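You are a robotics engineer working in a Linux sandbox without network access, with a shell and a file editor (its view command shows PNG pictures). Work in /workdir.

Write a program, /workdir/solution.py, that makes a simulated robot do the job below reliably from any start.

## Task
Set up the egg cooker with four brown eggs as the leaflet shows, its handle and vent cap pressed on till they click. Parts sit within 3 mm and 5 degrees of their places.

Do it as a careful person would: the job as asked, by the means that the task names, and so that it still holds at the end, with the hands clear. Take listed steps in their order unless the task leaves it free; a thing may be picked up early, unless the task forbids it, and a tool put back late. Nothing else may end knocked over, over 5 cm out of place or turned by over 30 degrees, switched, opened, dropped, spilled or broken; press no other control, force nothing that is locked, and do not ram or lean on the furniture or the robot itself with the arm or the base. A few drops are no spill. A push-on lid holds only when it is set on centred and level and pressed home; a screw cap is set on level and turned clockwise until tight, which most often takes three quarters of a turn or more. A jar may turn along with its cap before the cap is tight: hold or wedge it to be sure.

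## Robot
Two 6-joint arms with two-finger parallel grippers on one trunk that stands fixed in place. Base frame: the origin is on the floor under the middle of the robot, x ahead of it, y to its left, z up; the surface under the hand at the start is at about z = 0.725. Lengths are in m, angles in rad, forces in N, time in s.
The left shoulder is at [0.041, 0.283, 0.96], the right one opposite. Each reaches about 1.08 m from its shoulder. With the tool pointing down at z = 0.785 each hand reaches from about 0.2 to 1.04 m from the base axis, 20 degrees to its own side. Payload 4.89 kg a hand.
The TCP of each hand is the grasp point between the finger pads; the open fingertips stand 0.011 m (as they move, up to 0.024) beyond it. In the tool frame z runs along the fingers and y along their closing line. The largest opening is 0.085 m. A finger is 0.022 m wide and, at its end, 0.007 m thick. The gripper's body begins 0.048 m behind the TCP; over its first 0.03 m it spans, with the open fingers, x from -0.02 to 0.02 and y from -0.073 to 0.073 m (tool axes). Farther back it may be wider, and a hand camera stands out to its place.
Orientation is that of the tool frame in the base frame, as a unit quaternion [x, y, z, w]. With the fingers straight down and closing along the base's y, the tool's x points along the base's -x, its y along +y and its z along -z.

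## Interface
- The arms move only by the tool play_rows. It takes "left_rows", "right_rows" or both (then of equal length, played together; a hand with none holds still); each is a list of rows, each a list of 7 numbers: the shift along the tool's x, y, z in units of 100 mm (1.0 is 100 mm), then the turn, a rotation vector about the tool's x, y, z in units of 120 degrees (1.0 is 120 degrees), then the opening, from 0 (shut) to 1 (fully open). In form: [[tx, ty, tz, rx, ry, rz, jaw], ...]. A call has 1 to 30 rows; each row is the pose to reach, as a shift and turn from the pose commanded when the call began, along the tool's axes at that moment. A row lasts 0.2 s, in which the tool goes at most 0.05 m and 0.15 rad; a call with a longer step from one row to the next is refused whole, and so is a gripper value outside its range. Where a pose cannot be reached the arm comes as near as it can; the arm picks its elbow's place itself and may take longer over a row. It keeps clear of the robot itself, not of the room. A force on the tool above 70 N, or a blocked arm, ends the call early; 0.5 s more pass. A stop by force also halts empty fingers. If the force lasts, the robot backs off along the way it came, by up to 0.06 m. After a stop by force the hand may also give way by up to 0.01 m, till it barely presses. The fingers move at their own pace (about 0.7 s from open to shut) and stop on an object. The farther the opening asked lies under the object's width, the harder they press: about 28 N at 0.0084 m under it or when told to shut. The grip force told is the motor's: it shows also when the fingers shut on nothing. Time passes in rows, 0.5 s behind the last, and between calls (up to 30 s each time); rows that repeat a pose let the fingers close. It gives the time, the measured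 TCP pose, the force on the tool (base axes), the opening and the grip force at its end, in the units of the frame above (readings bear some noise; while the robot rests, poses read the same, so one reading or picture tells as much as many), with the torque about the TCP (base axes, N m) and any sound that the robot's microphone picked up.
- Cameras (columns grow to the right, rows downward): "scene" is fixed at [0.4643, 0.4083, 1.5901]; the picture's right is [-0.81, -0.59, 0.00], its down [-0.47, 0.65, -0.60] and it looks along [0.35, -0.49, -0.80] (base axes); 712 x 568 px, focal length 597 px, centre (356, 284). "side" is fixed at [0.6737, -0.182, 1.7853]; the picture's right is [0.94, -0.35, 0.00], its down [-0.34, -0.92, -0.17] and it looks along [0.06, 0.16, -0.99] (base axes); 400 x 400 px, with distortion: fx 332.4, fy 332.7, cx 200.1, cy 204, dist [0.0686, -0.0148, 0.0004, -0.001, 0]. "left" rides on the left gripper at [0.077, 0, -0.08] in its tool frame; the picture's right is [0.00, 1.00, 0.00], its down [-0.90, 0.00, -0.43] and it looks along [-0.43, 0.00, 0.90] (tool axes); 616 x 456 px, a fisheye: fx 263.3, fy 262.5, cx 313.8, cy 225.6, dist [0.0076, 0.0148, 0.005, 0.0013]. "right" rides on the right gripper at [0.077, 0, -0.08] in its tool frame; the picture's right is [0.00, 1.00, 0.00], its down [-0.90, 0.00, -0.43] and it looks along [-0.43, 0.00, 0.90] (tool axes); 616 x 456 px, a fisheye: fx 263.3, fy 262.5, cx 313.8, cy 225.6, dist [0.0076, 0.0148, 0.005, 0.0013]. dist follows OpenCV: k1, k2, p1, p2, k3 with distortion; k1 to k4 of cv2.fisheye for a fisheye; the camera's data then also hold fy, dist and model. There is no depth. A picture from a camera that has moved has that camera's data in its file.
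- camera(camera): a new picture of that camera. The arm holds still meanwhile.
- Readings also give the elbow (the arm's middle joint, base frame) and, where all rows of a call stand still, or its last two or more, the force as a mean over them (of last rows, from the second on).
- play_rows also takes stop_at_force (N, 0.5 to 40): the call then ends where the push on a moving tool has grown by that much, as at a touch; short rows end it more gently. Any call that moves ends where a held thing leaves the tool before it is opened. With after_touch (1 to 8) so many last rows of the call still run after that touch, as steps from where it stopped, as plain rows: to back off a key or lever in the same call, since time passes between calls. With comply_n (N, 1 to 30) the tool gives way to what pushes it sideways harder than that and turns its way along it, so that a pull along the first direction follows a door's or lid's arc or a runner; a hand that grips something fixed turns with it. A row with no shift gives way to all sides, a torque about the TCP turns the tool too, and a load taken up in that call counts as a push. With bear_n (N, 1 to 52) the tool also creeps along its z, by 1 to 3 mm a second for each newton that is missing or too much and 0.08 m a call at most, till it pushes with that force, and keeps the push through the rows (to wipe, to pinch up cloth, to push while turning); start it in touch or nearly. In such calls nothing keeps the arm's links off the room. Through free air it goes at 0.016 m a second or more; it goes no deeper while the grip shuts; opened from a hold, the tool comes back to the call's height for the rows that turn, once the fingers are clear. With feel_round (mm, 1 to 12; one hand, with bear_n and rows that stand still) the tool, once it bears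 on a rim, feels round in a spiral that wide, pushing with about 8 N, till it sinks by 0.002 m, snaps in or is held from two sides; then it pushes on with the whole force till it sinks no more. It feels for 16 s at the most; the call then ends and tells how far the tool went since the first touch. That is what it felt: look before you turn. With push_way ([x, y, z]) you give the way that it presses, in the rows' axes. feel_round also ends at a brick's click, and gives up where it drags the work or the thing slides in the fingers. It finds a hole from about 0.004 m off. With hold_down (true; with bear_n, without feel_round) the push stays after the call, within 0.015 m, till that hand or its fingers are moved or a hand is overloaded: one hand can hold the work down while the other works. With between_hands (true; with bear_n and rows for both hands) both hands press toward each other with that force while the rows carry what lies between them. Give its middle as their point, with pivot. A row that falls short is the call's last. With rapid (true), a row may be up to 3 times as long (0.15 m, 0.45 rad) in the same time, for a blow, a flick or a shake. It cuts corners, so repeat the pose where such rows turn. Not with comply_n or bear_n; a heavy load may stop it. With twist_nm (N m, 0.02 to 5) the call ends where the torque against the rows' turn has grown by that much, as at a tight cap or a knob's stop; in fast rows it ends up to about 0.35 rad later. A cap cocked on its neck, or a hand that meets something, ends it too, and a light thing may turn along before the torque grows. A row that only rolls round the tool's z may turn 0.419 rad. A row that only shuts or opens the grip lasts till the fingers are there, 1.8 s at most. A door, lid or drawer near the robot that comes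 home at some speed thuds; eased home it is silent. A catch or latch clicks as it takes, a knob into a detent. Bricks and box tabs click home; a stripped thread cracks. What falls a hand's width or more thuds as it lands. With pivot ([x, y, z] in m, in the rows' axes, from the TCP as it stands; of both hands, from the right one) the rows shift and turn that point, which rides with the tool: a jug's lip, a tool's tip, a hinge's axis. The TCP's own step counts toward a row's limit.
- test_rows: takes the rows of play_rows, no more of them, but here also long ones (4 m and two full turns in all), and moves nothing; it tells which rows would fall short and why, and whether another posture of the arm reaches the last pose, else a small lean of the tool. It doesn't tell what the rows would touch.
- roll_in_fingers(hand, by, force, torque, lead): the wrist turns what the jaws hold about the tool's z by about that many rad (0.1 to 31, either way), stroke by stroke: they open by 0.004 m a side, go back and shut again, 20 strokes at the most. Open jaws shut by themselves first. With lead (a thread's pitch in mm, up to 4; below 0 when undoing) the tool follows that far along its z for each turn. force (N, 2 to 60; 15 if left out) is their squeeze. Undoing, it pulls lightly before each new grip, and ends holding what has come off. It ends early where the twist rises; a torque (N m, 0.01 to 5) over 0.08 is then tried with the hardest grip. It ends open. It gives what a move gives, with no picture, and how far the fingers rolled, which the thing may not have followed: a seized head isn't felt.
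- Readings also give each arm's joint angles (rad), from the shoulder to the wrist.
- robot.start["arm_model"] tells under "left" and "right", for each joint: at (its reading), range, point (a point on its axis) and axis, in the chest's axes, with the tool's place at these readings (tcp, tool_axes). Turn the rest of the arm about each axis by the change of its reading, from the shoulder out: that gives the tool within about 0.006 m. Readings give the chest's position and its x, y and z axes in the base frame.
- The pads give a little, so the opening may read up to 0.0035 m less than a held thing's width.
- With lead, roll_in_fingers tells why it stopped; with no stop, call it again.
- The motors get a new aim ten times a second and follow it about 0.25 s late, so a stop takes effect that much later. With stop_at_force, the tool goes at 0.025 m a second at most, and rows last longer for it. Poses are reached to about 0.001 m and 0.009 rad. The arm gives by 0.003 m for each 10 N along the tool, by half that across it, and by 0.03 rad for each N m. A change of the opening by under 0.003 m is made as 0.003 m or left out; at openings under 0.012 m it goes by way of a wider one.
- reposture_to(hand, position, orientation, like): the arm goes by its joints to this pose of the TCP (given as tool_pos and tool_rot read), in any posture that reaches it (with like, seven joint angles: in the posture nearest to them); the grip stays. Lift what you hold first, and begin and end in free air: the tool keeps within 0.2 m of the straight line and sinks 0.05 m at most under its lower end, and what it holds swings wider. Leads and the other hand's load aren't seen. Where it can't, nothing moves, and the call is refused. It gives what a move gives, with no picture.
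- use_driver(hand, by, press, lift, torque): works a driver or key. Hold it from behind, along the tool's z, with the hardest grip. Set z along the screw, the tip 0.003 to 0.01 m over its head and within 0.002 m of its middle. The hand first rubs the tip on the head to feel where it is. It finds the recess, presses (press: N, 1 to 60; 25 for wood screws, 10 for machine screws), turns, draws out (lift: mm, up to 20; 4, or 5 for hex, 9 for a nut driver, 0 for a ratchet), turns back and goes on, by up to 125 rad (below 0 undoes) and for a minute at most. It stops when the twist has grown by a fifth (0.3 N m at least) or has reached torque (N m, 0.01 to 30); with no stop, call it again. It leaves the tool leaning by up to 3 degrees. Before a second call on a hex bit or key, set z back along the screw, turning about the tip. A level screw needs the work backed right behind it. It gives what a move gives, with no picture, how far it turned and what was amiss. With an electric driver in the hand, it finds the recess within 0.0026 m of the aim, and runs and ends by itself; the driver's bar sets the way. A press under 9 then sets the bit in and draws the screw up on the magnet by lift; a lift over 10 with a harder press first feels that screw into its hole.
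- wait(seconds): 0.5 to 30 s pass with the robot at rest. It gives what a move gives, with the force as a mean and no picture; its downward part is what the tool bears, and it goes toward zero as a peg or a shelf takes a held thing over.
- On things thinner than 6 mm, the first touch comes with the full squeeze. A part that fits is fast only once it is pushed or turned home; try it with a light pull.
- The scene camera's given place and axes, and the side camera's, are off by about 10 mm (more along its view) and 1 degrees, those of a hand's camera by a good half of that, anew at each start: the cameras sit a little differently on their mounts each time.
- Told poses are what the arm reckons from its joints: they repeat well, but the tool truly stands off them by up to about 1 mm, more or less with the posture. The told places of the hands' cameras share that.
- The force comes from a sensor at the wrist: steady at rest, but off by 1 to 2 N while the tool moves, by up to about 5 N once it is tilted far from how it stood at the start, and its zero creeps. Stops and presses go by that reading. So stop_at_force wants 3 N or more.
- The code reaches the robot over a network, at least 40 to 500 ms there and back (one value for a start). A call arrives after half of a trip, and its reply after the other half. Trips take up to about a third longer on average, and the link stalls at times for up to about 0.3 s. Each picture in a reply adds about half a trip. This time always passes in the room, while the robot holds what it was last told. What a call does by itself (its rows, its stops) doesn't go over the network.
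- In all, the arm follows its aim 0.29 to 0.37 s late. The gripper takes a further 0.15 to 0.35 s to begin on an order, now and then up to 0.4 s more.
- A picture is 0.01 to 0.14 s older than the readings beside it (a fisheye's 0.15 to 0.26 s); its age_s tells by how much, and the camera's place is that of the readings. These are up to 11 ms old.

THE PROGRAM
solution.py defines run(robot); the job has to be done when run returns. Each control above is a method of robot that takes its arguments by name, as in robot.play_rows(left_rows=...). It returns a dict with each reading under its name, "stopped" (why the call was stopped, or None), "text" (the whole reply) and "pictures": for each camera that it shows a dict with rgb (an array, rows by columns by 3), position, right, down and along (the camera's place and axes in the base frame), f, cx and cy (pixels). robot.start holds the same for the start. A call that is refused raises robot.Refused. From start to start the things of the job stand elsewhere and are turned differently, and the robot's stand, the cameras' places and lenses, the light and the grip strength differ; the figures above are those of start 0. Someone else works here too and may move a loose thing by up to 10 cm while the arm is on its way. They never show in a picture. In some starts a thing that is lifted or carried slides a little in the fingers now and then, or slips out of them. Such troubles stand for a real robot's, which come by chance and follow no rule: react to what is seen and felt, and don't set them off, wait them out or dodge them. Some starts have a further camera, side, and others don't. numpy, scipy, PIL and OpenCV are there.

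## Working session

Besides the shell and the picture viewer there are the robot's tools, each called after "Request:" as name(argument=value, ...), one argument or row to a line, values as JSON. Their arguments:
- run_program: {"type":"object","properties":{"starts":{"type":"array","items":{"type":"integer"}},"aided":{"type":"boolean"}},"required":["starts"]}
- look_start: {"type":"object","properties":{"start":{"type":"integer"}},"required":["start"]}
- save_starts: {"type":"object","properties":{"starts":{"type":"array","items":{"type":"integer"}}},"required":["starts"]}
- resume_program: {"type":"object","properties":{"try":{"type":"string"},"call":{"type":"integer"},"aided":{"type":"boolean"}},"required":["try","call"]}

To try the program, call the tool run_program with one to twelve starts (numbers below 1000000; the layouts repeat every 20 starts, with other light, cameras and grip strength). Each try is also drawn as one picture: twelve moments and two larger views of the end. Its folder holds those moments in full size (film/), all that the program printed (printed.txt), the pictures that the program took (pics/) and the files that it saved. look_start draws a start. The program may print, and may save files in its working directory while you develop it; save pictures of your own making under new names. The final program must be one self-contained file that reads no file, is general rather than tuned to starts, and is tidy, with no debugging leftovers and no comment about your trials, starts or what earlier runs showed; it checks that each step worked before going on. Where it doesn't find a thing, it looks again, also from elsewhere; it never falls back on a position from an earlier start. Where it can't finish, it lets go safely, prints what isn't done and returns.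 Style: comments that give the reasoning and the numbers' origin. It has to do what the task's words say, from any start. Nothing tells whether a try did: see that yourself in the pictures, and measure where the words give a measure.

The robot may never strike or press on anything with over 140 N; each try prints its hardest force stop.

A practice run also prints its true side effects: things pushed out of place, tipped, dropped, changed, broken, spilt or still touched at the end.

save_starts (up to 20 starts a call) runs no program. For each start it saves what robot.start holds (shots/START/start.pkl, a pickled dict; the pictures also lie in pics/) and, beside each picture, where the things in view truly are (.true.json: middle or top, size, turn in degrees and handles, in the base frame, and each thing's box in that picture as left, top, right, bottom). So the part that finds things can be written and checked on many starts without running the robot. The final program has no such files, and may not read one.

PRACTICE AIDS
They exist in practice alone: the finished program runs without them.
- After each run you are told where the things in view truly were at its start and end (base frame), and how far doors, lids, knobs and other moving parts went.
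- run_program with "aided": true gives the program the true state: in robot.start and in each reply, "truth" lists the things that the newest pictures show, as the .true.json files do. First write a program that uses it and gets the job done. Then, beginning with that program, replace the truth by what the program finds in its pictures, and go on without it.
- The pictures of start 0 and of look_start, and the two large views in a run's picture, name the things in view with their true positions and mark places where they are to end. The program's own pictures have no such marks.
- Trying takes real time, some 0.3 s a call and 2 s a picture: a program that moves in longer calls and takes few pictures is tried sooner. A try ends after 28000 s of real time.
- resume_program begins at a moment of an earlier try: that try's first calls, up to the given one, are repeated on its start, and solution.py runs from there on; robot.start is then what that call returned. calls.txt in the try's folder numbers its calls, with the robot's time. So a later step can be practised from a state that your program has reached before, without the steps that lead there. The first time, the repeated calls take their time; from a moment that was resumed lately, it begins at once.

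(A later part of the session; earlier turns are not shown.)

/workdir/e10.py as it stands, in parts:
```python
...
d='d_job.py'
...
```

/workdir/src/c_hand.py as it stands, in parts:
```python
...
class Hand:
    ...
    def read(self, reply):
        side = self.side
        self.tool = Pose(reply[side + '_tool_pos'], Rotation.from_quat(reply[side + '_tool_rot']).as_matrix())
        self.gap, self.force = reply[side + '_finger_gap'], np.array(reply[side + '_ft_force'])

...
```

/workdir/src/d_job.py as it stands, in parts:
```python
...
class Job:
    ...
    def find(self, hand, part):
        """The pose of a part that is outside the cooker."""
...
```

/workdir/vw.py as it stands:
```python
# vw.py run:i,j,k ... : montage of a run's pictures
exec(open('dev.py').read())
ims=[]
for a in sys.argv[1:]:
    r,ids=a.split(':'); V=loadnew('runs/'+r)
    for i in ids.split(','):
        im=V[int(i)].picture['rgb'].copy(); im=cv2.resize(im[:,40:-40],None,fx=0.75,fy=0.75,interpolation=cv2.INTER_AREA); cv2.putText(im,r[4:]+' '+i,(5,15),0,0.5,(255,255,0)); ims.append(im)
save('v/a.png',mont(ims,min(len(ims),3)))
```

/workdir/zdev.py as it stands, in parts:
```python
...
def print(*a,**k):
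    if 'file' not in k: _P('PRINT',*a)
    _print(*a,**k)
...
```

Request:
run_program(
  starts=[5,9,11,14,17,19],
  aided=true,
)

```text
start 5: the program ran to its end; ended at 612 s after 356 calls; force stops 0; side effects: none; picture: runs/032_start5/film.png
truly, at the start (base frame, m): egg cooker base middle [0.841, -0.039, 0.757], turned -79.0 degrees; egg rack middle [0.875, 0.198, 0.745], turned -95.0 degrees; brown egg middle [0.688, 0.263, 0.767], turned -95.0 degrees; brown egg middle [0.763, 0.256, 0.767], turned -95.0 degrees; brown egg middle [0.681, 0.189, 0.767], turned -95.0 degrees; brown egg middle [0.756, 0.182, 0.767], turned -95.0 degrees; dome lid middle [0.811, -0.303, 0.786], turned -94.0 degrees; rack handle middle [0.66, -0.232, 0.769], turned -94.0 degrees; steam vent cap middle [0.653, -0.341, 0.745], turned -94.0 degrees; grey prep board middle [0.751, -0.298, 0.735], turned -94.0 degrees; white prep board middle [0.802, 0.215, 0.741], turned -95.0 degrees
truly, at the end (base frame, m): egg cooker base middle [0.783, -0.042, 0.757], turned -81.0 degrees; egg rack middle [0.784, -0.043, 0.787], turned -81.0 degrees; brown egg middle [0.81, -0.007, 0.809], turned -41.0 degrees; brown egg middle [0.82, -0.069, 0.809], turned -131.0 degrees; brown egg middle [0.757, -0.079, 0.809], turned -41.0 degrees; brown egg middle [0.748, -0.017, 0.809], turned -70.0 degrees; dome lid middle [0.784, -0.042, 0.834], turned -94.0 degrees; rack handle middle [0.784, -0.043, 0.823], turned -84.0 degrees; steam vent cap middle [0.784, -0.042, 0.891], turned -94.0 degrees; grey prep board middle [0.751, -0.298, 0.735], turned -94.0 degrees; white prep board middle [0.802, 0.215, 0.741], turned -95.0 degrees; yellow beaker middle [0.885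, -0.55, 0.769], turned -90.0 degrees
handle into the rack: dropped on purpose
egg 4 into its cup: dropped on purpose
The egg has fallen over.
The egg cooker is set up.

start 9: the program ran to its end; ended at 965 s after 521 calls; force stops 0; side effects: none; picture: runs/032_start9/film.png
truly, at the start (base frame, m): egg cooker base middle [0.782, -0.05, 0.757], turned -99.0 degrees; egg rack middle [0.839, 0.18, 0.745], turned -86.0 degrees; brown egg middle [0.644, 0.213, 0.767], turned -86.0 degrees; brown egg middle [0.719, 0.219, 0.767], turned -86.0 degrees; brown egg middle [0.649, 0.139, 0.767], turned -86.0 degrees; brown egg middle [0.724, 0.144, 0.767], turned -86.0 degrees; dome lid middle [0.875, -0.328, 0.786], turned -92.0 degrees; rack handle middle [0.722, -0.263, 0.769], turned -92.0 degrees; steam vent cap middle [0.719, -0.373, 0.745], turned -92.0 degrees; white prep board middle [0.764, 0.185, 0.741], turned -86.0 degrees; grey prep board middle [0.815, -0.326, 0.735], turned -92.0 degrees
truly, at the end (base frame, m): egg cooker base middle [0.782, -0.05, 0.757], turned -99.0 degrees; egg rack middle [0.783, -0.051, 0.787], turned -99.0 degrees; brown egg middle [0.747, -0.077, 0.809], turned -49.0 degrees; brown egg middle [0.809, -0.087, 0.809], turned -139.0 degrees; brown egg middle [0.819, -0.025, 0.809], turned -49.0 degrees; brown egg middle [0.757, -0.015, 0.809], turned 138.0 degrees; dome lid middle [0.782, -0.05, 0.834], turned -92.0 degrees; rack handle middle [0.783, -0.051, 0.823], turned 78.0 degrees; steam vent cap middle [0.782, -0.05, 0.891], turned -99.0 degrees; white prep board middle [0.764, 0.185, 0.741], turned -86.0 degrees; grey prep board middle [0.815, -0.326, 0.735], turned -92.0 degrees;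 yellow beaker middle [0.885, -0.55, 0.769], turned -90.0 degrees
handle into the rack: dropped on purpose
The handle has fallen over.
handle into the rack: the handle didn't come down on the table
The handle has fallen over.
The handle has fallen over.
egg 4 into its cup: dropped on purpose
The egg has fallen over.
egg 4 into its cup: a finger touched something beside the egg
The egg has fallen over.
The egg has fallen over.
The egg cooker is set up.

start 11: the program ran to its end; ended at 999 s after 472 calls; force stops 0; side effects: none; picture: runs/032_start11/film.png
truly, at the start (base frame, m): egg cooker base middle [0.788, -0.055, 0.757], turned -99.0 degrees; egg rack middle [0.884, 0.181, 0.745], turned -87.0 degrees; brown egg middle [0.689, 0.217, 0.767], turned -87.0 degrees; brown egg middle [0.763, 0.221, 0.767], turned -87.0 degrees; brown egg middle [0.693, 0.142, 0.767], turned -87.0 degrees; brown egg middle [0.768, 0.146, 0.767], turned -87.0 degrees; dome lid middle [0.836, -0.323, 0.786], turned -102.0 degrees; rack handle middle [0.696, -0.232, 0.769], turned -102.0 degrees; steam vent cap middle [0.674, -0.34, 0.745], turned -102.0 degrees; grey prep board middle [0.777, -0.311, 0.735], turned -102.0 degrees; yellow beaker middle [0.885, -0.55, 0.769], turned -90.0 degrees; white prep board middle [0.808, 0.186, 0.741], turned -87.0 degrees; green beaker middle [0.98, -0.505, 0.769], turned -90.0 degrees
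truly, at the end (base frame, m): egg cooker base middle [0.773, -0.056, 0.757], turned -99.0 degrees; egg rack middle [0.772, -0.056, 0.787], turned -99.0 degrees; brown egg middle [0.799, -0.092, 0.809], turned -141.0 degrees; brown egg middle [0.808, -0.03, 0.809], turned -110.0 degrees; brown egg middle [0.746, -0.02, 0.809], turned -132.0 degrees; brown egg middle [0.736, -0.082, 0.809], turned -110.0 degrees; dome lid middle [0.774, -0.056, 0.834], turned -102.0 degrees; rack handle middle [0.772, -0.056, 0.823], turned -127.0 degrees; steam vent cap middle [0.774, -0.056, 0.891], turned -102.0 degrees; grey prep board middle [0.777, -0.311, 0.735], turned -102.0 degrees; white prep board middle [0.808, 0.186, 0.741], turned -87.0 degrees; yellow beaker middle [0.885, -0.55, 0.769], turned -90.0 degrees
handle into the rack: dropped on purpose
The handle has fallen over.
The handle has fallen over.
egg 2 into its cup: dropped on purpose
egg 2 into its cup: a finger touched something beside the egg
egg 2 into its cup: a finger touched something beside the egg
egg 3 into its cup: a finger touched something beside the egg
egg 3 into its cup: a finger touched something beside the egg
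The egg has fallen over.
The egg cooker is set up.

start 14: the program ran to its end; ended at 622 s after 389 calls; force stops 0; side effects: none; picture: runs/032_start14/film.png
truly, at the start (base frame, m): egg cooker base middle [0.853, -0.05, 0.757], turned -92.0 degrees; egg rack middle [0.878, 0.212, 0.745], turned -97.0 degrees; brown egg middle [0.693, 0.284, 0.767], turned -97.0 degrees; brown egg middle [0.768, 0.274, 0.767], turned -97.0 degrees; brown egg middle [0.683, 0.21, 0.767], turned -97.0 degrees; brown egg middle [0.758, 0.2, 0.767], turned -97.0 degrees; dome lid middle [0.88, -0.296, 0.786], turned -86.0 degrees; rack handle middle [0.721, -0.247, 0.769], turned -86.0 degrees; steam vent cap middle [0.729, -0.356, 0.745], turned -86.0 degrees; white prep board middle [0.805, 0.232, 0.741], turned -97.0 degrees; grey prep board middle [0.82, -0.3, 0.735], turned -86.0 degrees
truly, at the end (base frame, m): egg cooker base middle [0.776, -0.053, 0.757], turned -95.0 degrees; egg rack middle [0.777, -0.052, 0.787], turned -94.0 degrees; brown egg middle [0.743, -0.081, 0.809], turned -61.0 degrees; brown egg middle [0.811, -0.023, 0.809], turned -57.0 degrees; brown egg middle [0.806, -0.086, 0.809], turned -147.0 degrees; brown egg middle [0.748, -0.019, 0.809], turned 6.0 degrees; dome lid middle [0.776, -0.053, 0.834], turned -86.0 degrees; rack handle middle [0.777, -0.052, 0.823], turned 77.0 degrees; steam vent cap middle [0.776, -0.053, 0.891], turned -86.0 degrees; white prep board middle [0.805, 0.232, 0.741], turned -97.0 degrees; grey prep board middle [0.82, -0.3, 0.735], turned -86.0 degrees; yellow beaker middle [0.885, -0.55, 0.769], turned -90.0 degrees
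handle into the rack: dropped on purpose
The handle has fallen over.
egg 3 into its cup: the egg slipped out of the fingers
egg 4 into its cup: dropped on purpose
The egg has fallen over.
The egg cooker is set up.

start 17: the program ran to its end; ended at 966 s after 501 calls; force stops 0; side effects: none; picture: runs/032_start17/film.png
truly, at the start (base frame, m): egg cooker base middle [0.864, -0.014, 0.757], turned -80.0 degrees; egg rack middle [0.895, 0.237, 0.745], turned -91.0 degrees; brown egg middle [0.703, 0.287, 0.767], turned -91.0 degrees; brown egg middle [0.778, 0.286, 0.767], turned -91.0 degrees; brown egg middle [0.702, 0.212, 0.767], turned -91.0 degrees; brown egg middle [0.777, 0.211, 0.767], turned -91.0 degrees; dome lid middle [0.811, -0.304, 0.786], turned -89.0 degrees; rack handle middle [0.656, -0.246, 0.769], turned -89.0 degrees; steam vent cap middle [0.657, -0.356, 0.745], turned -89.0 degrees; white prep board middle [0.82, 0.248, 0.741], turned -91.0 degrees; grey prep board middle [0.751, -0.304, 0.735], turned -89.0 degrees; yellow beaker middle [0.885, -0.55, 0.769], turned -90.0 degrees
truly, at the end (base frame, m): egg cooker base middle [0.798, -0.017, 0.757], turned -82.0 degrees; egg rack middle [0.798, -0.018, 0.787], turned -81.0 degrees; brown egg middle [0.762, 0.008, 0.809], turned -46.0 degrees; brown egg middle [0.835, -0.043, 0.809], turned -126.0 degrees; brown egg middle [0.824, 0.019, 0.809], turned -36.0 degrees; brown egg middle [0.773, -0.054, 0.809], turned -36.0 degrees; dome lid middle [0.811, -0.304, 0.786], turned -89.0 degrees; rack handle middle [0.798, -0.018, 0.823], turned 54.0 degrees; steam vent cap middle [0.657, -0.356, 0.745], turned -89.0 degrees; grey prep board middle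 [0.751, -0.304, 0.735], turned -89.0 degrees; white prep board middle [0.82, 0.248, 0.741], turned -91.0 degrees; yellow beaker middle [0.885, -0.55, 0.769], turned -90.0 degrees
handle into the rack: dropped on purpose
The handle has fallen over.
handle into the rack: the fingers shut at 0 mm, which is not the width of the handle
The handle has fallen over.
The handle has fallen over.
egg 2 into its cup: dropped on purpose
The egg has fallen over.
The egg has fallen over.
Stopped: the lid can't be found. Not done: lid onto the base, vent cap onto the lid

start 19: the program ran to its end; ended at 751 s after 394 calls; force stops 0; side effects: none; picture: runs/032_start19/film.png
truly, at the start (base frame, m): egg cooker base middle [0.819, -0.056, 0.757], turned -77.0 degrees; egg rack middle [0.864, 0.231, 0.745], turned -84.0 degrees; brown egg middle [0.668, 0.259, 0.767], turned -84.0 degrees; brown egg middle [0.743, 0.267, 0.767], turned -84.0 degrees; brown egg middle [0.676, 0.185, 0.767], turned -84.0 degrees; brown egg middle [0.75, 0.192, 0.767], turned -84.0 degrees; dome lid middle [0.83, -0.314, 0.786], turned -87.0 degrees; rack handle middle [0.672, -0.262, 0.769], turned -87.0 degrees; steam vent cap middle [0.678, -0.372, 0.745], turned -87.0 degrees; white prep board middle [0.789, 0.234, 0.741], turned -84.0 degrees; grey prep board middle [0.77, -0.317, 0.735], turned -87.0 degrees
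truly, at the end (base frame, m): egg cooker base middle [0.773, -0.061, 0.757], turned -81.0 degrees; egg rack middle [0.773, -0.061, 0.787], turned -81.0 degrees; brown egg middle [0.799, -0.025, 0.809], turned -30.0 degrees; brown egg middle [0.747, -0.097, 0.809], turned -30.0 degrees; brown egg middle [0.737, -0.035, 0.809], turned -71.0 degrees; brown egg middle [0.809, -0.088, 0.809], turned -118.0 degrees; dome lid middle [0.773, -0.061, 0.834], turned -82.0 degrees; rack handle middle [0.773, -0.061, 0.823], turned -8.0 degrees; steam vent cap middle [0.773, -0.061, 0.891], turned -87.0 degrees; grey prep board middle [0.77, -0.317, 0.735], turned -87.0 degrees; white prep board middle [0.789, 0.234, 0.741], turned -84.0 degrees; yellow beaker middle [0.885, -0.55, 0.769], turned -90.0 degrees
handle into the rack: dropped on purpose
The handle has fallen over.
egg 2 into its cup: dropped on purpose
The egg has fallen over.
The egg cooker is set up.
```

```bash
cd /workdir && grep -n "STEP" runs/032_start17/trace.txt | tail -5; awk '/STEP put_lid/{f=1} f' runs/032_start17/trace.txt | grep -v "    play" | cut -c1-210 | head -120
```

```text
491: 445.0 STEP put_egg (2, 0) call 286
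551: 489.0 STEP put_egg (3, 0) call 317
670: 627.4 STEP put_egg (0, 0) call 386
686: 639.5 STEP true_up_rack (0,) call 394
701: 656.7 STEP put_lid (0,) call 404
 656.7 STEP put_lid (0,) call 404
 659.3   look #129 call 406 right [810.8 -303.0 924.1] yaw -0
 659.3     scan lid 129 [811 -304]0.49 [817 -524]0.18 [899 -498]0.16 [759 -128]0.16 [817 -274]0.16
 663.6   look #130 call 408 right [811.3 -304.1 898.7] yaw -46
 665.8   look #131 call 410 right [811.3 -304.1 898.8] yaw -0
 665.8     scan lid 131 [811 -304]0.47
 665.8     fit lid [131] sup 0.55 seen 1.00 [811.7 -303.7 733.6] lean[0.0 0.0] yaw -0.0 | err[0.7 0.3 0.6] ttilt 0 tyaw 1
 665.8     fit lid [131] sup 0.48 seen 1.00 [813.4 -304.3 732.2] lean[-0.0 0.0] yaw -0.0 | err[2.4 -0.3 -0.8] ttilt 0 tyaw 1
 665.8     fit lid [131] sup 0.42 seen 1.00 [812.3 -302.5 731.7] lean[0.0 0.0] yaw -0.0 | err[1.3 1.5 -1.3] ttilt 0 tyaw 1
 665.8     fit lid [131] sup 0.53 seen 1.00 [811.6 -303.6 733.9] lean[-0.0 0.0] yaw -0.0 | err[0.6 0.4 0.9] ttilt 0 tyaw 1
 665.8     fit lid [131] sup 0.40 seen 1.00 [809.9 -304.0 732.8] lean[0.0 0.0] yaw -0.0 | err[-1.1 0.0 -0.2] ttilt 0 tyaw 1
 665.8     fit lid [131] sup 0.42 seen 1.00 [810.8 -305.4 735.1] lean[-0.0 0.0] yaw 0.0 | err[-0.2 -1.4 2.1] ttilt 0 tyaw 1
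 665.8     fit lid [131] sup 0.47 seen 1.00 [811.6 -303.7 730.4] lean[0.0 0.0] yaw -0.0 | err[0.6 0.3 -2.6] ttilt 0 tyaw 1
 667.7   look #132 call 412 right [799.9 -220.1 955.2] yaw 0
 667.7     scan lid 132 [812 -303]0.46 [806 -29]0.42 [794 -15]0.39 [806 -1]0.33 [802 -45]0.28
 671.6   look #133 call 414 right [812.0 -303.4 898.5] yaw -46
 673.8   look #134 call 416 right [812.0 -303.2 898.8] yaw 0
 673.8     scan lid 134 [812 -303]0.47
 673.8     fit lid [134] sup 0.61 seen 1.00 [813.8 -303.5 729.3] lean[-0.0 0.0] yaw 0.0 | err[2.8 0.5 -3.7] ttilt 0 tyaw 1
 673.8     fit lid [134] sup 0.62 seen 1.00 [813.9 -303.4 729.3] lean[-0.0 0.0] yaw 0.0 | err[2.9 0.6 -3.7] ttilt 0 tyaw 1
 673.8     fit lid [134] sup 0.38 seen 1.00 [813.4 -301.4 729.4] lean[-0.0 -0.0] yaw 0.0 | err[2.4 2.6 -3.6] ttilt 0 tyaw 1
 673.8     fit lid [134] sup 0.48 seen 1.00 [813.4 -304.5 732.0] lean[-0.0 0.0] yaw -0.0 | err[2.4 -0.5 -1.0] ttilt 0 tyaw 1
 673.8     fit lid [134] sup 0.48 seen 1.00 [811.4 -303.6 730.7] lean[-0.0 0.0] yaw 0.0 | err[0.4 0.4 -2.3] ttilt 0 tyaw 1
 673.8     fit lid [134] sup 0.48 seen 1.00 [812.9 -305.3 730.4] lean[-0.0 0.0] yaw 0.0 | err[1.9 -1.3 -2.6] ttilt 0 tyaw 1
 673.8     fit lid [134] sup 0.58 seen 1.00 [813.7 -303.6 728.5] lean[-0.0 -0.0] yaw 0.0 | err[2.7 0.4 -4.5] ttilt 0 tyaw 1
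 673.8     fit lid [133, 134] sup 0.56 seen 1.00 [811.3 -304.4 732.9] lean[0.3 0.2] yaw -0.0 | err[0.6 -0.2 -0.1] ttilt 0 tyaw 1
 673.8     fit lid [133, 134] sup 0.52 seen 1.00 [813.6 -304.8 732.1] lean[-0.6 0.5] yaw 0.0 | err[2.0 -0.4 -0.9] ttilt 0 tyaw 1
 673.8     fit lid [133, 134] sup 0.55 seen 1.00 [810.7 -303.8 731.7] lean[1.0 -0.0] yaw 0.0 | err[0.6 0.2 -1.3] ttilt 0 tyaw 1
 673.8     fit lid [133, 134] sup 0.53 seen 1.00 [811.6 -303.8 734.0] lean[-0.1 -0.0] yaw -0.0 | err[0.5 0.2 1.0] ttilt 0 tyaw 1
 673.8     fit lid [133, 134] sup 0.43 seen 1.00 [810.0 -304.4 731.9] lean[0.5 -0.2] yaw 0.0 | err[-0.6 -0.6 -1.1] ttilt 0 tyaw 1
 673.8     fit lid [133, 134] sup 0.49 seen 1.00 [810.7 -307.1 733.1] lean[0.6 1.8] yaw -0.0 | err[0.3 -1.4 0.0] ttilt 0 tyaw 1
 673.8     fit lid [133, 134] sup 0.56 seen 1.00 [811.2 -304.4 732.7] lean[0.4 0.2] yaw -0.0 | err[0.6 -0.2 -0.3] ttilt 0 tyaw 1
 677.0   look #135 call 418 right [800.2 -29.7 954.6] yaw 0
 677.0     scan lid 135 [806 -17]0.44 [790 -13]0.41 [756 193]0.25 [822 -17]0.24 [754 139]0.24
 681.4   look #136 call 420 right [699.6 -350.0 954.5] yaw 69
 681.4     scan lid 136 [812 -304]0.36 [798 -314]0.23 [810 -338]0.19 [748 -148]0.18 [660 -312]0.18
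 687.0   look #137 call 422 right [812.2 -304.4 898.5] yaw -46
 689.2   look #138 call 424 right [812.2 -304.6 899.1] yaw 0
 689.2     scan lid 138 [812 -304]0.48
 689.2     fit lid [138] sup 0.54 seen 1.00 [811.7 -303.9 733.7] lean[0.0 0.0] yaw -0.0 | err[0.7 0.1 0.7] ttilt 0 tyaw 1
 689.2     fit lid [138] sup 0.50 seen 1.00 [813.4 -304.5 732.1] lean[-0.0 0.0] yaw -0.0 | err[2.4 -0.5 -0.9] ttilt 0 tyaw 1
 689.2     fit lid [138] sup 0.45 seen 1.00 [812.9 -302.3 731.4] lean[0.0 -0.0] yaw -0.0 | err[1.9 1.7 -1.6] ttilt 0 tyaw 1
 689.2     fit lid [138] sup 0.55 seen 1.00 [811.6 -303.8 734.0] lean[0.0 0.0] yaw -0.0 | err[0.6 0.2 1.0] ttilt 0 tyaw 1
 689.2     fit lid [138] sup 0.51 seen 1.00 [811.5 -303.8 731.2] lean[0.0 0.0] yaw -0.0 | err[0.5 0.2 -1.8] ttilt 0 tyaw 1
 689.2     fit lid [138] sup 0.42 seen 1.00 [811.5 -305.7 735.1] lean[0.0 0.0] yaw -0.0 | err[0.5 -1.7 2.1] ttilt 0 tyaw 1
 689.2     fit lid [138] sup 0.46 seen 1.00 [811.6 -303.9 730.6] lean[0.0 0.0] yaw -0.0 | err[0.6 0.1 -2.4] ttilt 0 tyaw 1
 692.2   look #139 call 426 right [680.2 -99.8 955.0] yaw -69
 692.2     scan lid 139 [810 -301]0.43 [812 -17]0.36 [800 -287]0.32 [796 -15]0.32 [798 -27]0.31
 696.2   look #140 call 428 right [809.1 -301.8 898.9] yaw -46
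 698.4   look #141 call 430 right [809.1 -301.6 898.9] yaw -0
 698.4     scan lid 141 [812 -303]0.49
 698.4     fit lid [141] sup 0.58 seen 1.00 [811.5 -303.7 734.0] lean[0.0 0.0] yaw 0.0 | err[0.5 0.3 1.0] ttilt 0 tyaw 1
 698.4     fit lid [141] sup 0.51 seen 1.00 [813.9 -304.0 731.4] lean[-0.0 0.0] yaw -0.0 | err[2.9 0.0 -1.6] ttilt 0 tyaw 1
 698.4     fit lid [141] sup 0.45 seen 1.00 [812.7 -302.4 732.0] lean[0.0 -0.0] yaw -0.0 | err[1.7 1.6 -1.0] ttilt 0 tyaw 1
 698.4     fit lid [141] sup 0.56 seen 1.00 [811.4 -303.6 734.3] lean[-0.0 0.0] yaw -0.0 | err[0.4 0.4 1.3] ttilt 0 tyaw 1
 698.4     fit lid [141] sup 0.49 seen 1.00 [811.4 -303.7 731.2] lean[0.0 0.0] yaw 0.0 | err[0.4 0.3 -1.8] ttilt 0 tyaw 1
 698.4     fit lid [141] sup 0.41 seen 1.00 [810.8 -305.4 735.3] lean[0.0 0.0] yaw -0.0 | err[-0.2 -1.4 2.3] ttilt 0 tyaw 1
 698.4     fit lid [141] sup 0.49 seen 1.00 [811.5 -303.7 730.9] lean[0.0 0.0] yaw 0.0 | err[0.5 0.3 -2.1] ttilt 0 tyaw 1
 698.4     fit lid [140, 141] sup 0.55 seen 1.00 [811.4 -304.3 733.4] lean[0.3 0.3] yaw -0.0 | err[0.6 -0.1 0.4] ttilt 0 tyaw 1
 698.4     fit lid [140, 141] sup 0.51 seen 1.00 [813.7 -304.9 732.4] lean[-0.7 0.8] yaw 0.0 | err[2.0 -0.2 -0.6] ttilt 0 tyaw 1
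 698.4     fit lid [140, 141] sup 0.54 seen 1.00 [811.1 -304.4 732.9] lean[0.6 0.4] yaw -0.0 | err[0.6 -0.0 -0.1] ttilt 0 tyaw 1
 698.4     fit lid [140, 141] sup 0.54 seen 1.00 [811.6 -303.8 734.2] lean[-0.1 0.0] yaw -0.0 | err[0.5 0.2 1.2] ttilt 0 tyaw 1
 698.4     fit lid [140, 141] sup 0.47 seen 1.00 [810.7 -304.6 731.6] lean[0.2 0.0] yaw 0.0 | err[-0.1 -0.6 -1.4] ttilt 0 tyaw 1
 698.4     fit lid [140, 141] sup 0.48 seen 1.00 [812.0 -306.3 732.0] lean[0.3 0.7] yaw -0.0 | err[1.3 -1.6 -1.0] ttilt 0 tyaw 1
 698.4     fit lid [140, 141] sup 0.55 seen 1.00 [810.8 -304.7 732.4] lean[0.9 0.6] yaw -0.0 | err[0.6 -0.2 -0.6] ttilt 0 tyaw 1
 701.2   look #142 call 432 right [799.2 -287.1 899.0] yaw -46
 703.3   look #143 call 434 right [800.0 -286.8 899.4] yaw -0
 703.3     scan lid 143 [814 -301]0.34 [812 -273]0.12
 703.3     fit lid [143] sup 0.61 seen 0.96 [814.6 -304.0 730.4] lean[-0.0 -0.0] yaw -0.0 | err[3.6 -0.0 -2.6] ttilt 0 tyaw 1
 703.3     fit lid [143] sup 0.61 seen 0.96 [814.7 -304.0 730.3] lean[-0.0 -0.0] yaw -0.0 | err[3.7 -0.0 -2.7] ttilt 0 tyaw 1
 703.3     fit lid [143] sup 0.40 seen 0.96 [814.4 -302.3 730.2] lean[-0.0 -0.0] yaw 0.0 | err[3.4 1.7 -2.8] ttilt 0 tyaw 1
 703.3     fit lid [143] sup 0.62 seen 0.95 [814.6 -304.1 730.5] lean[-0.0 -0.0] yaw -0.0 | err[3.6 -0.1 -2.5] ttilt 0 tyaw 1
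 703.3     fit lid [143] sup 0.51 seen 0.96 [812.2 -304.0 731.3] lean[-0.0 -0.0] yaw -0.0 | err[1.2 0.0 -1.7] ttilt 0 tyaw 1
 703.3     fit lid [143] sup 0.61 seen 0.95 [814.1 -304.4 730.9] lean[-0.0 0.0] yaw -0.0 | err[3.1 -0.4 -2.1] ttilt 0 tyaw 1
 703.3     fit lid [143] sup 0.65 seen 0.96 [814.6 -304.2 729.4] lean[-0.0 -0.0] yaw -0.0 | err[3.6 -0.2 -3.6] ttilt 0 tyaw 1
 703.3     fit lid [142, 143] sup 0.55 seen 0.95 [814.0 -305.4 732.5] lean[-0.5 0.9] yaw 0.0 | err[2.5 -0.6 -0.5] ttilt 0 tyaw 1
 703.3     fit lid [142, 143] sup 0.51 seen 0.95 [816.4 -304.9 732.6] lean[-2.0 0.5] yaw -0.0 | err[3.5 -0.4 -0.4] ttilt 0 tyaw 1
 703.3     fit lid [142, 143] sup 0.52 seen 0.95 [814.5 -304.1 731.1] lean[-0.4 -0.1] yaw -0.0 | err[3.1 -0.1 -1.9] ttilt 0 tyaw 1
 703.3     fit lid [142, 143] sup 0.56 seen 0.94 [813.7 -305.7 733.8] lean[-0.8 1.1] yaw 0.0 | err[1.9 -0.7 0.8] ttilt 0 tyaw 1
 703.3     fit lid [142, 143] sup 0.53 seen 0.96 [811.6 -304.3 731.8] lean[0.6 -0.4] yaw 0.0 | err[1.1 -0.6 -1.3] ttilt 0 tyaw 1
 703.3     fit lid [142, 143] sup 0.55 seen 0.95 [813.6 -306.3 731.6] lean[-0.4 0.7] yaw 0.0 | err[2.2 -1.7 -1.4] ttilt 0 tyaw 1
 703.3     fit lid [142, 143] sup 0.52 seen 0.96 [813.9 -305.6 729.7] lean[-0.3 0.6] yaw 0.0 | err[2.6 -1.1 -3.3] ttilt 0 tyaw 1
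 703.3     fit lid [143] sup 0.24 seen 0.96 [810.6 -272.9 733.5] lean[0.0 -0.0] yaw 0.0 | err[-0.4 31.1 0.5] ttilt 0 tyaw 1
 703.3     fit lid [143] sup 0.26 seen 0.96 [812.7 -273.3 732.7] lean[0.0 0.0] yaw 0.0 | err[1.7 30.7 -0.3] ttilt 0 tyaw 1
 703.3     fit lid [143] sup 0.24 seen 0.95 [810.7 -270.5 732.6] lean[0.0 -0.0] yaw 0.0 | err[-0.3 33.5 -0.4] ttilt 0 tyaw 1
 703.3     fit lid [143] sup 0.23 seen 0.95 [810.4 -273.4 737.5] lean[0.0 0.0] yaw 0.0 | err[-0.6 30.6 4.5] ttilt 0 tyaw 1
 703.3     fit lid [143] sup 0.26 seen 0.96 [808.9 -273.1 733.6] lean[0.0 0.0] yaw 0.0 | err[-2.1 30.9 0.6] ttilt 0 tyaw 1
 703.3     fit lid [143] sup 0.27 seen 0.96 [810.4 -274.3 734.0] lean[-0.0 -0.0] yaw 0.0 | err[-0.6 29.7 1.0] ttilt 0 tyaw 1
 703.3     fit lid [143] sup 0.23 seen 0.96 [810.4 -272.6 730.6] lean[0.0 -0.0] yaw 0.0 | err[-0.6 31.4 -2.4] ttilt 0 tyaw 1
 705.8   look #144 call 436 right [850.0 -380.1 955.5] yaw -0
 705.8     scan lid 144 [812 -303]0.49 [838 -561]0.19 [838 -307]0.18 [830 -331]0.18 [942 -537]0.17
 709.7   look #145 call 438 right [812.2 -303.3 898.4] yaw -46
 711.8   look #146 call 440 right [812.2 -303.2 898.4] yaw -0
 711.8     scan lid 146 [812 -303]0.47
 711.8     fit lid [146] sup 0.55 seen 1.00 [811.8 -303.8 733.7] lean[0.0 0.0] yaw -0.0 | err[0.8 0.2 0.7] ttilt 0 tyaw 1
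 711.8     fit lid [146] sup 0.49 seen 1.00 [813.6 -304.4 732.0] lean[0.0 0.0] yaw 0.0 | err[2.6 -0.4 -1.0] ttilt 0 tyaw 1
 711.8     fit lid [146] sup 0.44 seen 1.00 [812.4 -302.6 731.2] lean[0.0 0.0] yaw 0.0 | err[1.4 1.4 -1.8] ttilt 0 tyaw 1
 711.8     fit lid [146] sup 0.56 seen 1.00 [811.7 -303.7 734.0] lean[0.0 0.0] yaw -0.0 | err[0.7 0.3 1.0] ttilt 0 tyaw 1
 711.8     fit lid [146] sup 0.47 seen 1.00 [811.5 -303.7 730.9] lean[0.0 0.0] yaw 0.0 | err[0.5 0.3 -2.1] ttilt 0 tyaw 1
 711.8     fit lid [146] sup 0.41 seen 1.00 [811.2 -305.6 735.2] lean[0.0 0.0] yaw 0.0 | err[0.2 -1.6 2.2] ttilt 0 tyaw 1
 711.8     fit lid [146] sup 0.48 seen 1.00 [811.6 -303.6 730.7] lean[0.0 0.0] yaw 0.0 | err[0.6 0.4 -2.3] ttilt 0 tyaw 1
 713.2   look #147 call 442 right [809.8 -304.1 924.9] yaw 0
 713.2     scan lid 147 [812 -304]0.48 [816 -528]0.18 [898 -500]0.17 [816 -274]0.16 [770 -90]0.15
 713.2   FCAND 147 [794 -80] [806 -304]
 745.4   look #148 call 444 right [801.8 -305.2 912.1] yaw -46
 747.5   look #149 call 446 right [801.7 -305.1 912.1] yaw -0
 747.5     scan lid 149 [822 -297]0.31
 747.5     fit lid [149] sup 0.38 seen 0.97 [823.0 -297.3 746.5] lean[-10.1 -4.2] yaw -0.4 | err[2.7 2.8 12.6] ttilt 0 tyaw 1
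 747.5     fit lid [149] sup 0.36 seen 0.97 [824.9 -297.3 745.3] lean[-10.1 -4.2] yaw -0.4 | err[4.5 2.9 11.3] ttilt 0 tyaw 1
 747.5     fit lid [149] sup 0.38 seen 0.97 [823.1 -297.0 746.4] lean[-10.1 -4.2] yaw -0.4 | err[2.8 3.1 12.4] ttilt 0 tyaw 1
 747.5     fit lid [149] sup 0.32 seen 0.96 [822.8 -297.5 750.2] lean[-10.1 -4.2] yaw -0.4 | err[2.5 2.7 16.3] ttilt 0 tyaw 1
 747.5     fit lid [149] sup 0.37 seen 0.97 [820.0 -297.9 748.1] lean[-10.1 -4.2] yaw -0.4 | err[-0.3 2.3 14.1] ttilt 0 tyaw 1
 747.5     fit lid [149] sup 0.32 seen 0.98 [823.7 -298.9 745.8] lean[-10.1 -4.2] yaw -0.4 | err[3.3 1.2 11.9] ttilt 0 tyaw 1
 747.5     fit lid [149] sup 0.33 seen 0.98 [823.4 -297.9 743.5] lean[-10.1 -4.2] yaw -0.4 | err[3.1 2.2 9.5] ttilt 0 tyaw 1
 749.9   look #150 call 448 right [812.0 -303.8 898.7] yaw -46
 752.1   look #151 call 450 right [811.9 -303.5 898.9] yaw -0
 752.1     scan lid 151 [812 -304]0.48
 752.1     fit lid [151] sup 0.57 seen 1.00 [811.6 -303.5 733.6] lean[0.0 0.0] yaw 0.0 | err[0.6 0.5 0.6] ttilt 0 tyaw 1
 752.1     fit lid [151] sup 0.49 seen 1.00 [813.4 -304.1 732.2] lean[0.0 0.0] yaw 0.0 | err[2.4 -0.1 -0.8] ttilt 0 tyaw 1
 752.1     fit lid [151] sup 0.42 seen 1.00 [812.1 -302.4 731.7] lean[0.0 0.0] yaw 0.0 | err[1.1 1.6 -1.3] ttilt 0 tyaw 1
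```

```bash
cd /workdir && python3 vw.py 032_start17:130,131 2>&1 | tail -2; python3 - <<'E'
import glob,re,numpy as np
for f in sorted(glob.glob('runs/0[23]*/trace.txt')):
    s=open(f).read()
    i=s.find('STEP put_lid')
    if i<0: continue
    seg=s[i:]; j=seg.find('GRIPPED lid'); seg=seg[:j] if j>0 else seg[:6000]
    L=re.findall(r'fit lid \[([\d, ]+)\] sup ([\d.]+)',seg)
    g=[];k=0
    # groups of 7
    out=[]
    prev=None
    for ids,sup in L:
        if ids!=prev: out.append([ids,[]]); prev=ids
        out[-1][1].append(float(sup))
    print(f[5:-10],' '.join('%.2f'%max(v) for ids,v in out[:6]))
E
```

```text
020_start51 0.78 0.78 0.80 0.88
020_start56 0.79 0.75 0.82 0.87
020_start57 0.82 0.77 0.85 0.85
020_start58 0.77 0.78 0.80 0.80
020_start59 0.78 0.76 0.81 0.86
020_start60 0.78 0.76 0.83 0.87
020_start61 0.74 0.69 0.74 0.82
020_start62 0.59 0.58 0.59 0.60 0.71 0.71
020_start63 0.75 0.72 0.78 0.81
020_start64 0.81 0.82 0.84 0.88
020_start65 0.79 0.76 0.79 0.81
020_start66 0.74 0.70 0.77 0.82
021_start4 0.77 0.74 0.82 0.81
021_start5 0.79 0.76 0.83 0.81
021_start6 0.70 0.69 0.71 0.82
022_start4 0.77 0.74 0.30 0.76 0.75 0.81
022_start6 0.70 0.68 0.76 0.78
022_start7 0.74 0.71 0.76 0.83
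022_start8 0.83 0.79 0.82 0.86
023_start5 0.81 0.76 0.86 0.87
023_start6 0.72 0.69 0.77 0.79
024_start10 0.75 0.69 0.73 0.83
024_start11 0.70 0.66 0.68 0.75
024_start7 0.74 0.72 0.78 0.82
024_start9 0.81 0.78 0.79 0.80
025_start11 0.71 0.68 0.70 0.76
025_start12 0.74 0.73 0.77 0.82
025_start13 0.76 0.75 0.80 0.81
025_start14 0.75 0.74 0.80 0.79
025_start15 0.72 0.65 0.73 0.79
025_start16 0.76 0.75 0.78 0.85
025_start17 0.56 0.32 0.62 0.60 0.60 0.68
025_start7 0.73 0.71 0.77 0.79
026_start11 0.68 0.63 0.68 0.72
026_start16 0.76 0.76 0.78 0.81
026_start18 0.74 0.70 0.83 0.80
026_start19 0.81 0.78 0.86 0.88
026_start22 0.77 0.76 0.84 0.89
026_start23 0.70 0.68 0.75 0.79
027_start67 0.68 0.63 0.73 0.82
027_start68 0.75 0.71 0.78 0.83
027_start69 0.78 0.76 0.73 0.83
027_start70 0.73 0.64 0.81 0.80
027_start71 0.71 0.62 0.72 0.57 0.66 0.62
027_start72 0.79 0.78 0.84 0.90
027_start73 0.40 0.70 0.68 0.74 0.79
027_start74 0.37 0.74 0.71 0.79 0.81
027_start75 0.79 0.77 0.81 0.85
027_start76 0.75 0.72 0.79 0.77
027_start77 0.76 0.71 0.76 0.83
027_start78 0.76 0.73 0.77 0.82
029_start111 0.61 0.57 0.31 0.30 0.63 0.58
030_start112 0.61 0.58 0.59 0.55 0.59 0.57
030_start113 0.66 0.61 0.70 0.80
030_start114 0.64 0.58 0.69 0.66 0.73 0.73
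030_start115 0.77 0.75 0.79 0.83
030_start116 0.65 0.60 0.69 0.74
030_start117 0.69 0.66 0.74 0.73
030_start118 0.77 0.72 0.79 0.83
030_start119 0.75 0.73 0.77 0.78
030_start120 0.69 0.66 0.75 0.79
030_start126 0.81 0.71 0.84 0.84
030_start138 0.72 0.67 0.76 0.78
030_start146 0.70 0.66 0.67 0.76
031_start17 0.59 0.57 0.60 0.59 0.60 0.74
031_start5 0.78 0.78 0.83 0.83
031_start9 0.79 0.77 0.84 0.83
032_start11 0.70 0.64 0.71 0.73
032_start14 0.79 0.73 0.81 0.78
032_start17 0.55 0.62 0.56 0.55
032_start19 0.82 0.78 0.84 0.87
032_start5 0.80 0.77 0.83 0.82
032_start9 0.77 0.77 0.84 0.85
```

View /workdir/v/a.png

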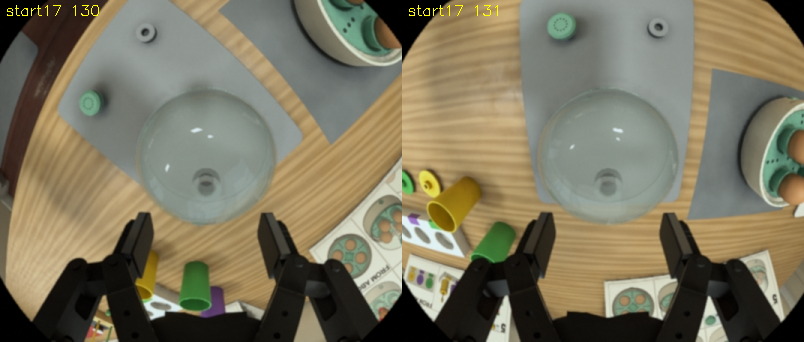

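```bash
cd /workdir && sed -n 1,40p src/b_shape.py; sed -n 65,240p src/b_shape.py
```

```text
# ---------------------------------------------------------------- outlines of round parts

# Weights on the step of log(R, G, B) from just outside an outline to just inside it.
LIGHTER, DARKER = np.full(3, 1 / 3), np.full(3, -1 / 3)
GREENER, BROWNER = np.array([-1.6, 2.0, -0.4]), np.array([1.5, -1.0, -0.5])


class Piece:
    """A convex piece of a round part, from its profile: (radius, height) in mm. One pair makes a circle."""

    def __init__(self, profile, tints=(), weight=1.0):
        self.profile = np.array(profile, float) * MM
        self.tints, self.weight = np.reshape(tints, (-1, 3)), weight
        angles = np.arange(96) * 2 * np.pi / 96
        self.surface = np.concatenate([np.c_[r * np.cos(angles), r * np.sin(angles), np.full(96, z)]
                                       for r, z in self.profile])

    def outline(self, eye, spacing):
        """Points, `spacing` rad apart as seen from eye, on the piece's outline, and its direction there."""
        ahead = unit(self.surface.mean(0) - eye)
        across = unit(np.cross(ahead, np.eye(3)[np.argmin(np.abs(ahead))]))
        q = (self.surface - eye) @ np.array([across, np.cross(ahead, across), ahead]).T
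        flat = (q[:, :2] / np.maximum(q[:, 2:], 1e-3)).astype(np.float32)
        hull = cv2.convexHull(flat, returnPoints=False)[:, 0]
        ring = self.surface[np.r_[hull, hull[0]]]
        length = np.r_[0, np.cumsum(np.linalg.norm(np.diff(unit(ring - eye), axis=0), axis=1))]
        count = int(np.clip(length[-1] / spacing, 12, 240))

        def along(offset):
            s = (np.arange(count) + offset) % count * length[-1] / count
            return np.stack([np.interp(s, length, ring[:, k]) for k in range(3)], -1)

        points = along(0)
        ray, chord = unit(points - eye), unit(along(0.3) - eye) - unit(along(-0.3) - eye)
        return points, unit(np.cross(chord, ray))


class Shape:

    def extent(self, pose, direction):
        """How far each disc of the stack reaches along a direction, counted from the base frame's origin."""
        along = pose.axis @ direction
        return pose.p @ direction + self.levels * along + self.radii * np.sqrt(max(1 - along ** 2, 0))

    def outline(self, view, pose, spacing):
        """The outline that view would show: points, outward directions, and each point's piece."""
        eye = pose.inverse()(view.camera.p)
        parts = [piece.outline(eye, spacing / view.picture['f']) for piece in self.pieces]
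        points = pose(np.concatenate([part[0] for part in parts]))
        outward = np.concatenate([part[1] for part in parts]) @ pose.R.T
        index = np.concatenate([np.full(len(part[0]), k) for k, part in enumerate(parts)])
        return points, outward, index

    def contrast(self, step, index, plain):
        """How much a step in log colour (inside less outside) looks like this part's edge.

        A step of the wrong tint counts `plain` times its size, as the background can be anything.
        """
        size = np.linalg.norm(step, axis=-1) / np.sqrt(3)
        for k, piece in enumerate(self.pieces):
            if len(piece.tints):
                mine = index == k
                size[mine] = np.maximum((step[mine] @ piece.tints.T).max(-1), plain * size[mine])
        return size


# The profiles were fitted to calibrated pictures of the parts; the overall sizes agree to about 0.2 mm.
_WALL = [(81.7, 9), (85.4, 50), (85.4, 61), (84.6, 64)]
BASE = Shape('base', [Piece(_WALL, LIGHTER), Piece([(55.7, 40.2)])], _WALL, 0.08, opaque=False)
BASE_RIM = Shape('base', [Piece(_WALL, LIGHTER)], _WALL, 0.08, opaque=False)  # the rack covers the heating plate

_ALONG = -np.cos(np.linspace(0.04, np.pi - 0.04, 40))  # from the pointed end (-1) to the blunt end (1)
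_SHELL = np.c_[np.sqrt(1 - _ALONG ** 2) * np.polyval([-1.85, -0.3, 2.66, 21.21], _ALONG), 28.58 * (1 + _ALONG)]
EGG = Shape('egg', [Piece(_SHELL, BROWNER)], _SHELL, 0.06)

_PIN = [(3, 0), (4.2, 1.5), (4.2, 10.4)]
_COLLAR = [(6.9, 10.5), (6.9, 12), (4.45, 18.3)]
_KNOB = [(4.5, 51.3), (9.46, 55.1), (9.46, 65.5), (7.6, 68)]
_CREAM = (BROWNER, LIGHTER)  # in the shade it is only browner than the board; against wood it is only lighter
HANDLE = Shape('handle', [Piece(_PIN, _CREAM, 0.6), Piece(_COLLAR, _CREAM), Piece([(4.45, 12), (4.45, 56)], _CREAM),
                          Piece(_KNOB, _CREAM), Piece([(7.6, 68)], LIGHTER)], _PIN + _COLLAR + _KNOB, 0.04)

# The lid is clear, so both faces of its 2 mm wall make an edge.
_DOME = [(79.8, 0), (79.1, 45), (78.2, 52), (77, 58), (74.6, 64.6), (71.2, 70.5), (67.1, 75.5), (60.2, 81.8),
         (52, 86.5), (42, 89.4), (30, 90.6)]
_INSIDE = [(77.8, 0), (77.1, 45), (76.2, 51.7), (75.1, 57.5), (72.8, 63.8), (69.6, 69.4), (65.7, 74.1), (59, 80.2),
           (51.2, 84.7), (41.6, 87.4), (29.8, 88.6)]
_NECK = [(12.5, 90.7), (12.5, 105.6)]
LID = Shape('lid', [Piece(_DOME), Piece(_INSIDE, (), 0.6), Piece(_NECK, (), 2), Piece([(8.1, 105.6)], DARKER, 2)],
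            _DOME + _NECK, 0.03, opaque=False)

_STEM, _HEAD = [(5.5, 0), (5.5, 9.9)], [(16, 10.3), (16, 20.8), (13.1, 24)]
CAP = Shape('cap', [Piece(_HEAD, GREENER), Piece([(13.1, 24)], LIGHTER, 0.4), Piece(_STEM)], _STEM + _HEAD, 0.05)

# The rack is found by its dots; its outline serves to spot it from afar and to tell what it hides.
RACK = Shape('rack', [Piece([(72, 0), (72, 4)], GREENER)], [(72, 0), (72, 4), (67, 4.1), (67, 24)], 0.08, opaque=False)
# One of the rack's cups, placed by the foot of the egg in it: it hides the egg's lower end.
CUP = Shape('cup', [], [(12.5, -1.4), (21.5, 18.6)], 0)


@dataclass
class Fit:
    """A part's pose, and how well the pictures bear it out."""
    pose: Pose
    seen: float = 0.0  # the share of its outline that is in sight
    support: float = 0.0  # the share of that which lies within 1 px of an edge
    closeness: float = 0.0  # the like, but graded by the miss: it tells which of two postures fits better


def edge_normals(view, points, outward):
    uv = view.project(points)
    along = view.project(points + 1e-4 * np.cross(outward, unit(points - view.camera.p))) - uv
    normal = unit(along[..., ::-1] * [1, -1])
    return uv, normal * np.sign(np.sum(normal * (view.project(points + 1e-4 * outward) - uv), -1, keepdims=True))


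def find_edges(view, shape, pose, window, others):
    """For each visible point of the outline, the best edge across it within about `window` pixels."""
    points, outward, index = shape.outline(view, pose, 3)
    eye = view.camera.p
    keep = view.sees(points + 0.5 * MM * outward)
    if shape.opaque:
        keep &= ~shape.hides(pose, eye, points, -0.6 * MM)
    for other, other_pose in others:
        keep &= ~other.hides(other_pose, eye, points, 1.5 * MM)
    points, outward, index, seen = points[keep], outward[keep], index[keep], keep.mean()
    if len(points) < 8:
        return None
    uv, normal = edge_normals(view, points, outward)
    offsets = np.arange(-np.ceil(2 * window) - 2, np.ceil(2 * window) + 2.1, 0.5)
    line = uv[:, None] + offsets[:, None] * normal[:, None]
    sideways = (normal[:, ::-1] * [1, -1])[:, None]
    colour = np.mean([np.exp(sample(view.log, line + k * sideways)) for k in (-1.5, 0, 1.5)], 0)
    offsets, inside, outside = offsets[2:-2], colour[:, :-4], colour[:, 4:]
    strength = shape.contrast(np.log(inside / outside), index, 0.25)
    # An edge is placed where the colour itself changes fastest: its logarithm would lean to the dark side.
    slope = np.linalg.norm(inside - outside, axis=-1)
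    crest = (slope[:, 1:-1] >= slope[:, :-2]) & (slope[:, 1:-1] > slope[:, 2:])
    merit = (strength / (strength + shape.faint))[:, 1:-1] * crest
    best = np.argmax(merit * np.exp(-0.5 * (offsets[1:-1] / window) ** 2), 1)
    rows = np.arange(len(best))
    a, b, c = (slope[rows, best + k] for k in range(3))
    miss = offsets[best + 1] + 0.25 * np.clip((c - a) / np.maximum(2 * b - a - c, 1e-6), -1, 1)
    slopes = np.stack([np.sum((view.project(points + 1e-4 * e) - uv) * normal, -1) for e in np.eye(3)], -1) / 1e-4
    return points, slopes, miss, merit[rows, best], index, seen


def fit_outline(views, shape, guess, spread, pivot_height=0.0, others=(), axes=np.eye(3), windows=(5, 3, 2, 1.2, 1)):
    """Moves a part from guess till its outline lies on the pictures' edges.

    spread holds the prior's deviations: three shifts and three turns along `axes`, about the point at
    pivot_height. `others` are (shape, pose) pairs that may hide the part.
    """
    pivot, x = guess.at(pivot_height), np.zeros(6)
    basis = np.kron(np.eye(2), axes) * spread
    weights = np.array([piece.weight for piece in shape.pieces])
    for window in np.repeat(windows, 2):
        step = basis @ x
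        found = [find_edges(view, shape, guess.moved(step, pivot), window, others) for view in views]
        found = [edges for edges in found if edges is not None]
        if not found:
            return Fit(guess)
        points, slopes, miss, merit, index = (np.concatenate([edges[k] for edges in found]) for k in range(5))
        J = np.c_[slopes, np.cross(points - pivot - step[:3], slopes)] @ basis
        dx = np.zeros(6)
        for _ in range(5):
            # Neighbouring points err together, so each counts as if it were good to 1 px only.
            w = weights[index] * merit ** 2 / (1 + ((miss - J @ dx) / (0.5 * window)) ** 2) ** 2
            dx = np.linalg.solve(J.T @ (w[:, None] * J) + np.eye(6), J.T @ (w * miss) - x)
        x = x + dx
    on_edge, miss = np.clip(2 * merit, 0, 1), np.abs(miss - J @ dx)
    return Fit(guess.moved(basis @ x, pivot), np.mean([edges[5] for edges in found]),
               np.average(on_edge * (miss < 1), weights=weights[index]),
               np.average(on_edge / (1 + (miss / 0.5) ** 2), weights=weights[index]))


def scan(view, shape, guess, half, count):
    """The `count` likeliest places of a part within half (x, y) of guess, at its height and turn; best first."""
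    soft = cv2.GaussianBlur(view.log, (0, 0), 1.2)
    # Scaled to the step that an edge of that blur makes, from outside to inside along +u and +v.
    across, down = (cv2.Sobel(soft, -1, *order, scale=-0.4) for order in ((1, 0), (0, 1)))
    weights = np.array([piece.weight for piece in shape.pieces])
    clear = view.clear_map(4)
    # The outline changes little within a block, so it is worked out once for each.
    pitch, cells = 2 * MM, 15
    ticks = (np.arange(cells) - cells // 2) * pitch
    shifts = np.stack([*np.meshgrid(ticks, ticks, indexing='ij'), np.zeros((cells, cells))], -1)
    blocks = [np.arange(-n, n + 1) * cells * pitch for n in np.ceil(np.array(half) / (cells * pitch) - 0.5)]
    score = np.zeros((len(blocks[0]), cells, len(blocks[1]), cells))
    for i, x in enumerate(blocks[0]):
        for j, y in enumerate(blocks[1]):
            pose = guess.shifted([x, y, 0])
            if not view.in_frame(view.project(pose.at(shape.height / 2))):
                continue
            points, outward, index = shape.outline(view, pose, 3 if shape.radius < 0.03 else 7)
            if shape.opaque:
                keep = ~shape.hides(pose, view.camera.p, points, -0.6 * MM)
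                points, outward, index = points[keep], outward[keep], index[keep]
            normal = edge_normals(view, points, outward)[1][:, None, None]
            uv = view.project(points[:, None, None] + shifts)
            du, dv = sample(across, uv), sample(down, uv)
            right_way = shape.contrast(du * normal[..., :1] + dv * normal[..., 1:], index, 0.1)
            crosswise = shape.contrast(dv * normal[..., :1] - du * normal[..., 1:], index, 0.1)
            # Grain and print have edges every way; only those that run along the outline count.
            merit = (right_way - crosswise) / (right_way + crosswise + shape.faint)
            score[i, :, j] = np.average(merit * sample(clear, uv / 4), 0, weights[index])
    score = score.reshape(len(blocks[0]) * cells, -1)
    rows, columns = np.nonzero(score == ndimage.maximum_filter(score, 9))
    peaks = sorted(zip(rows, columns), key=lambda peak: -score[peak])[:count]
    corner = np.array([blocks[0][0], blocks[1][0], 0]) + shifts[0, 0]
    return [(guess.shifted(corner + np.array([*peak, 0]) * pitch), score[peak]) for peak in peaks]
```

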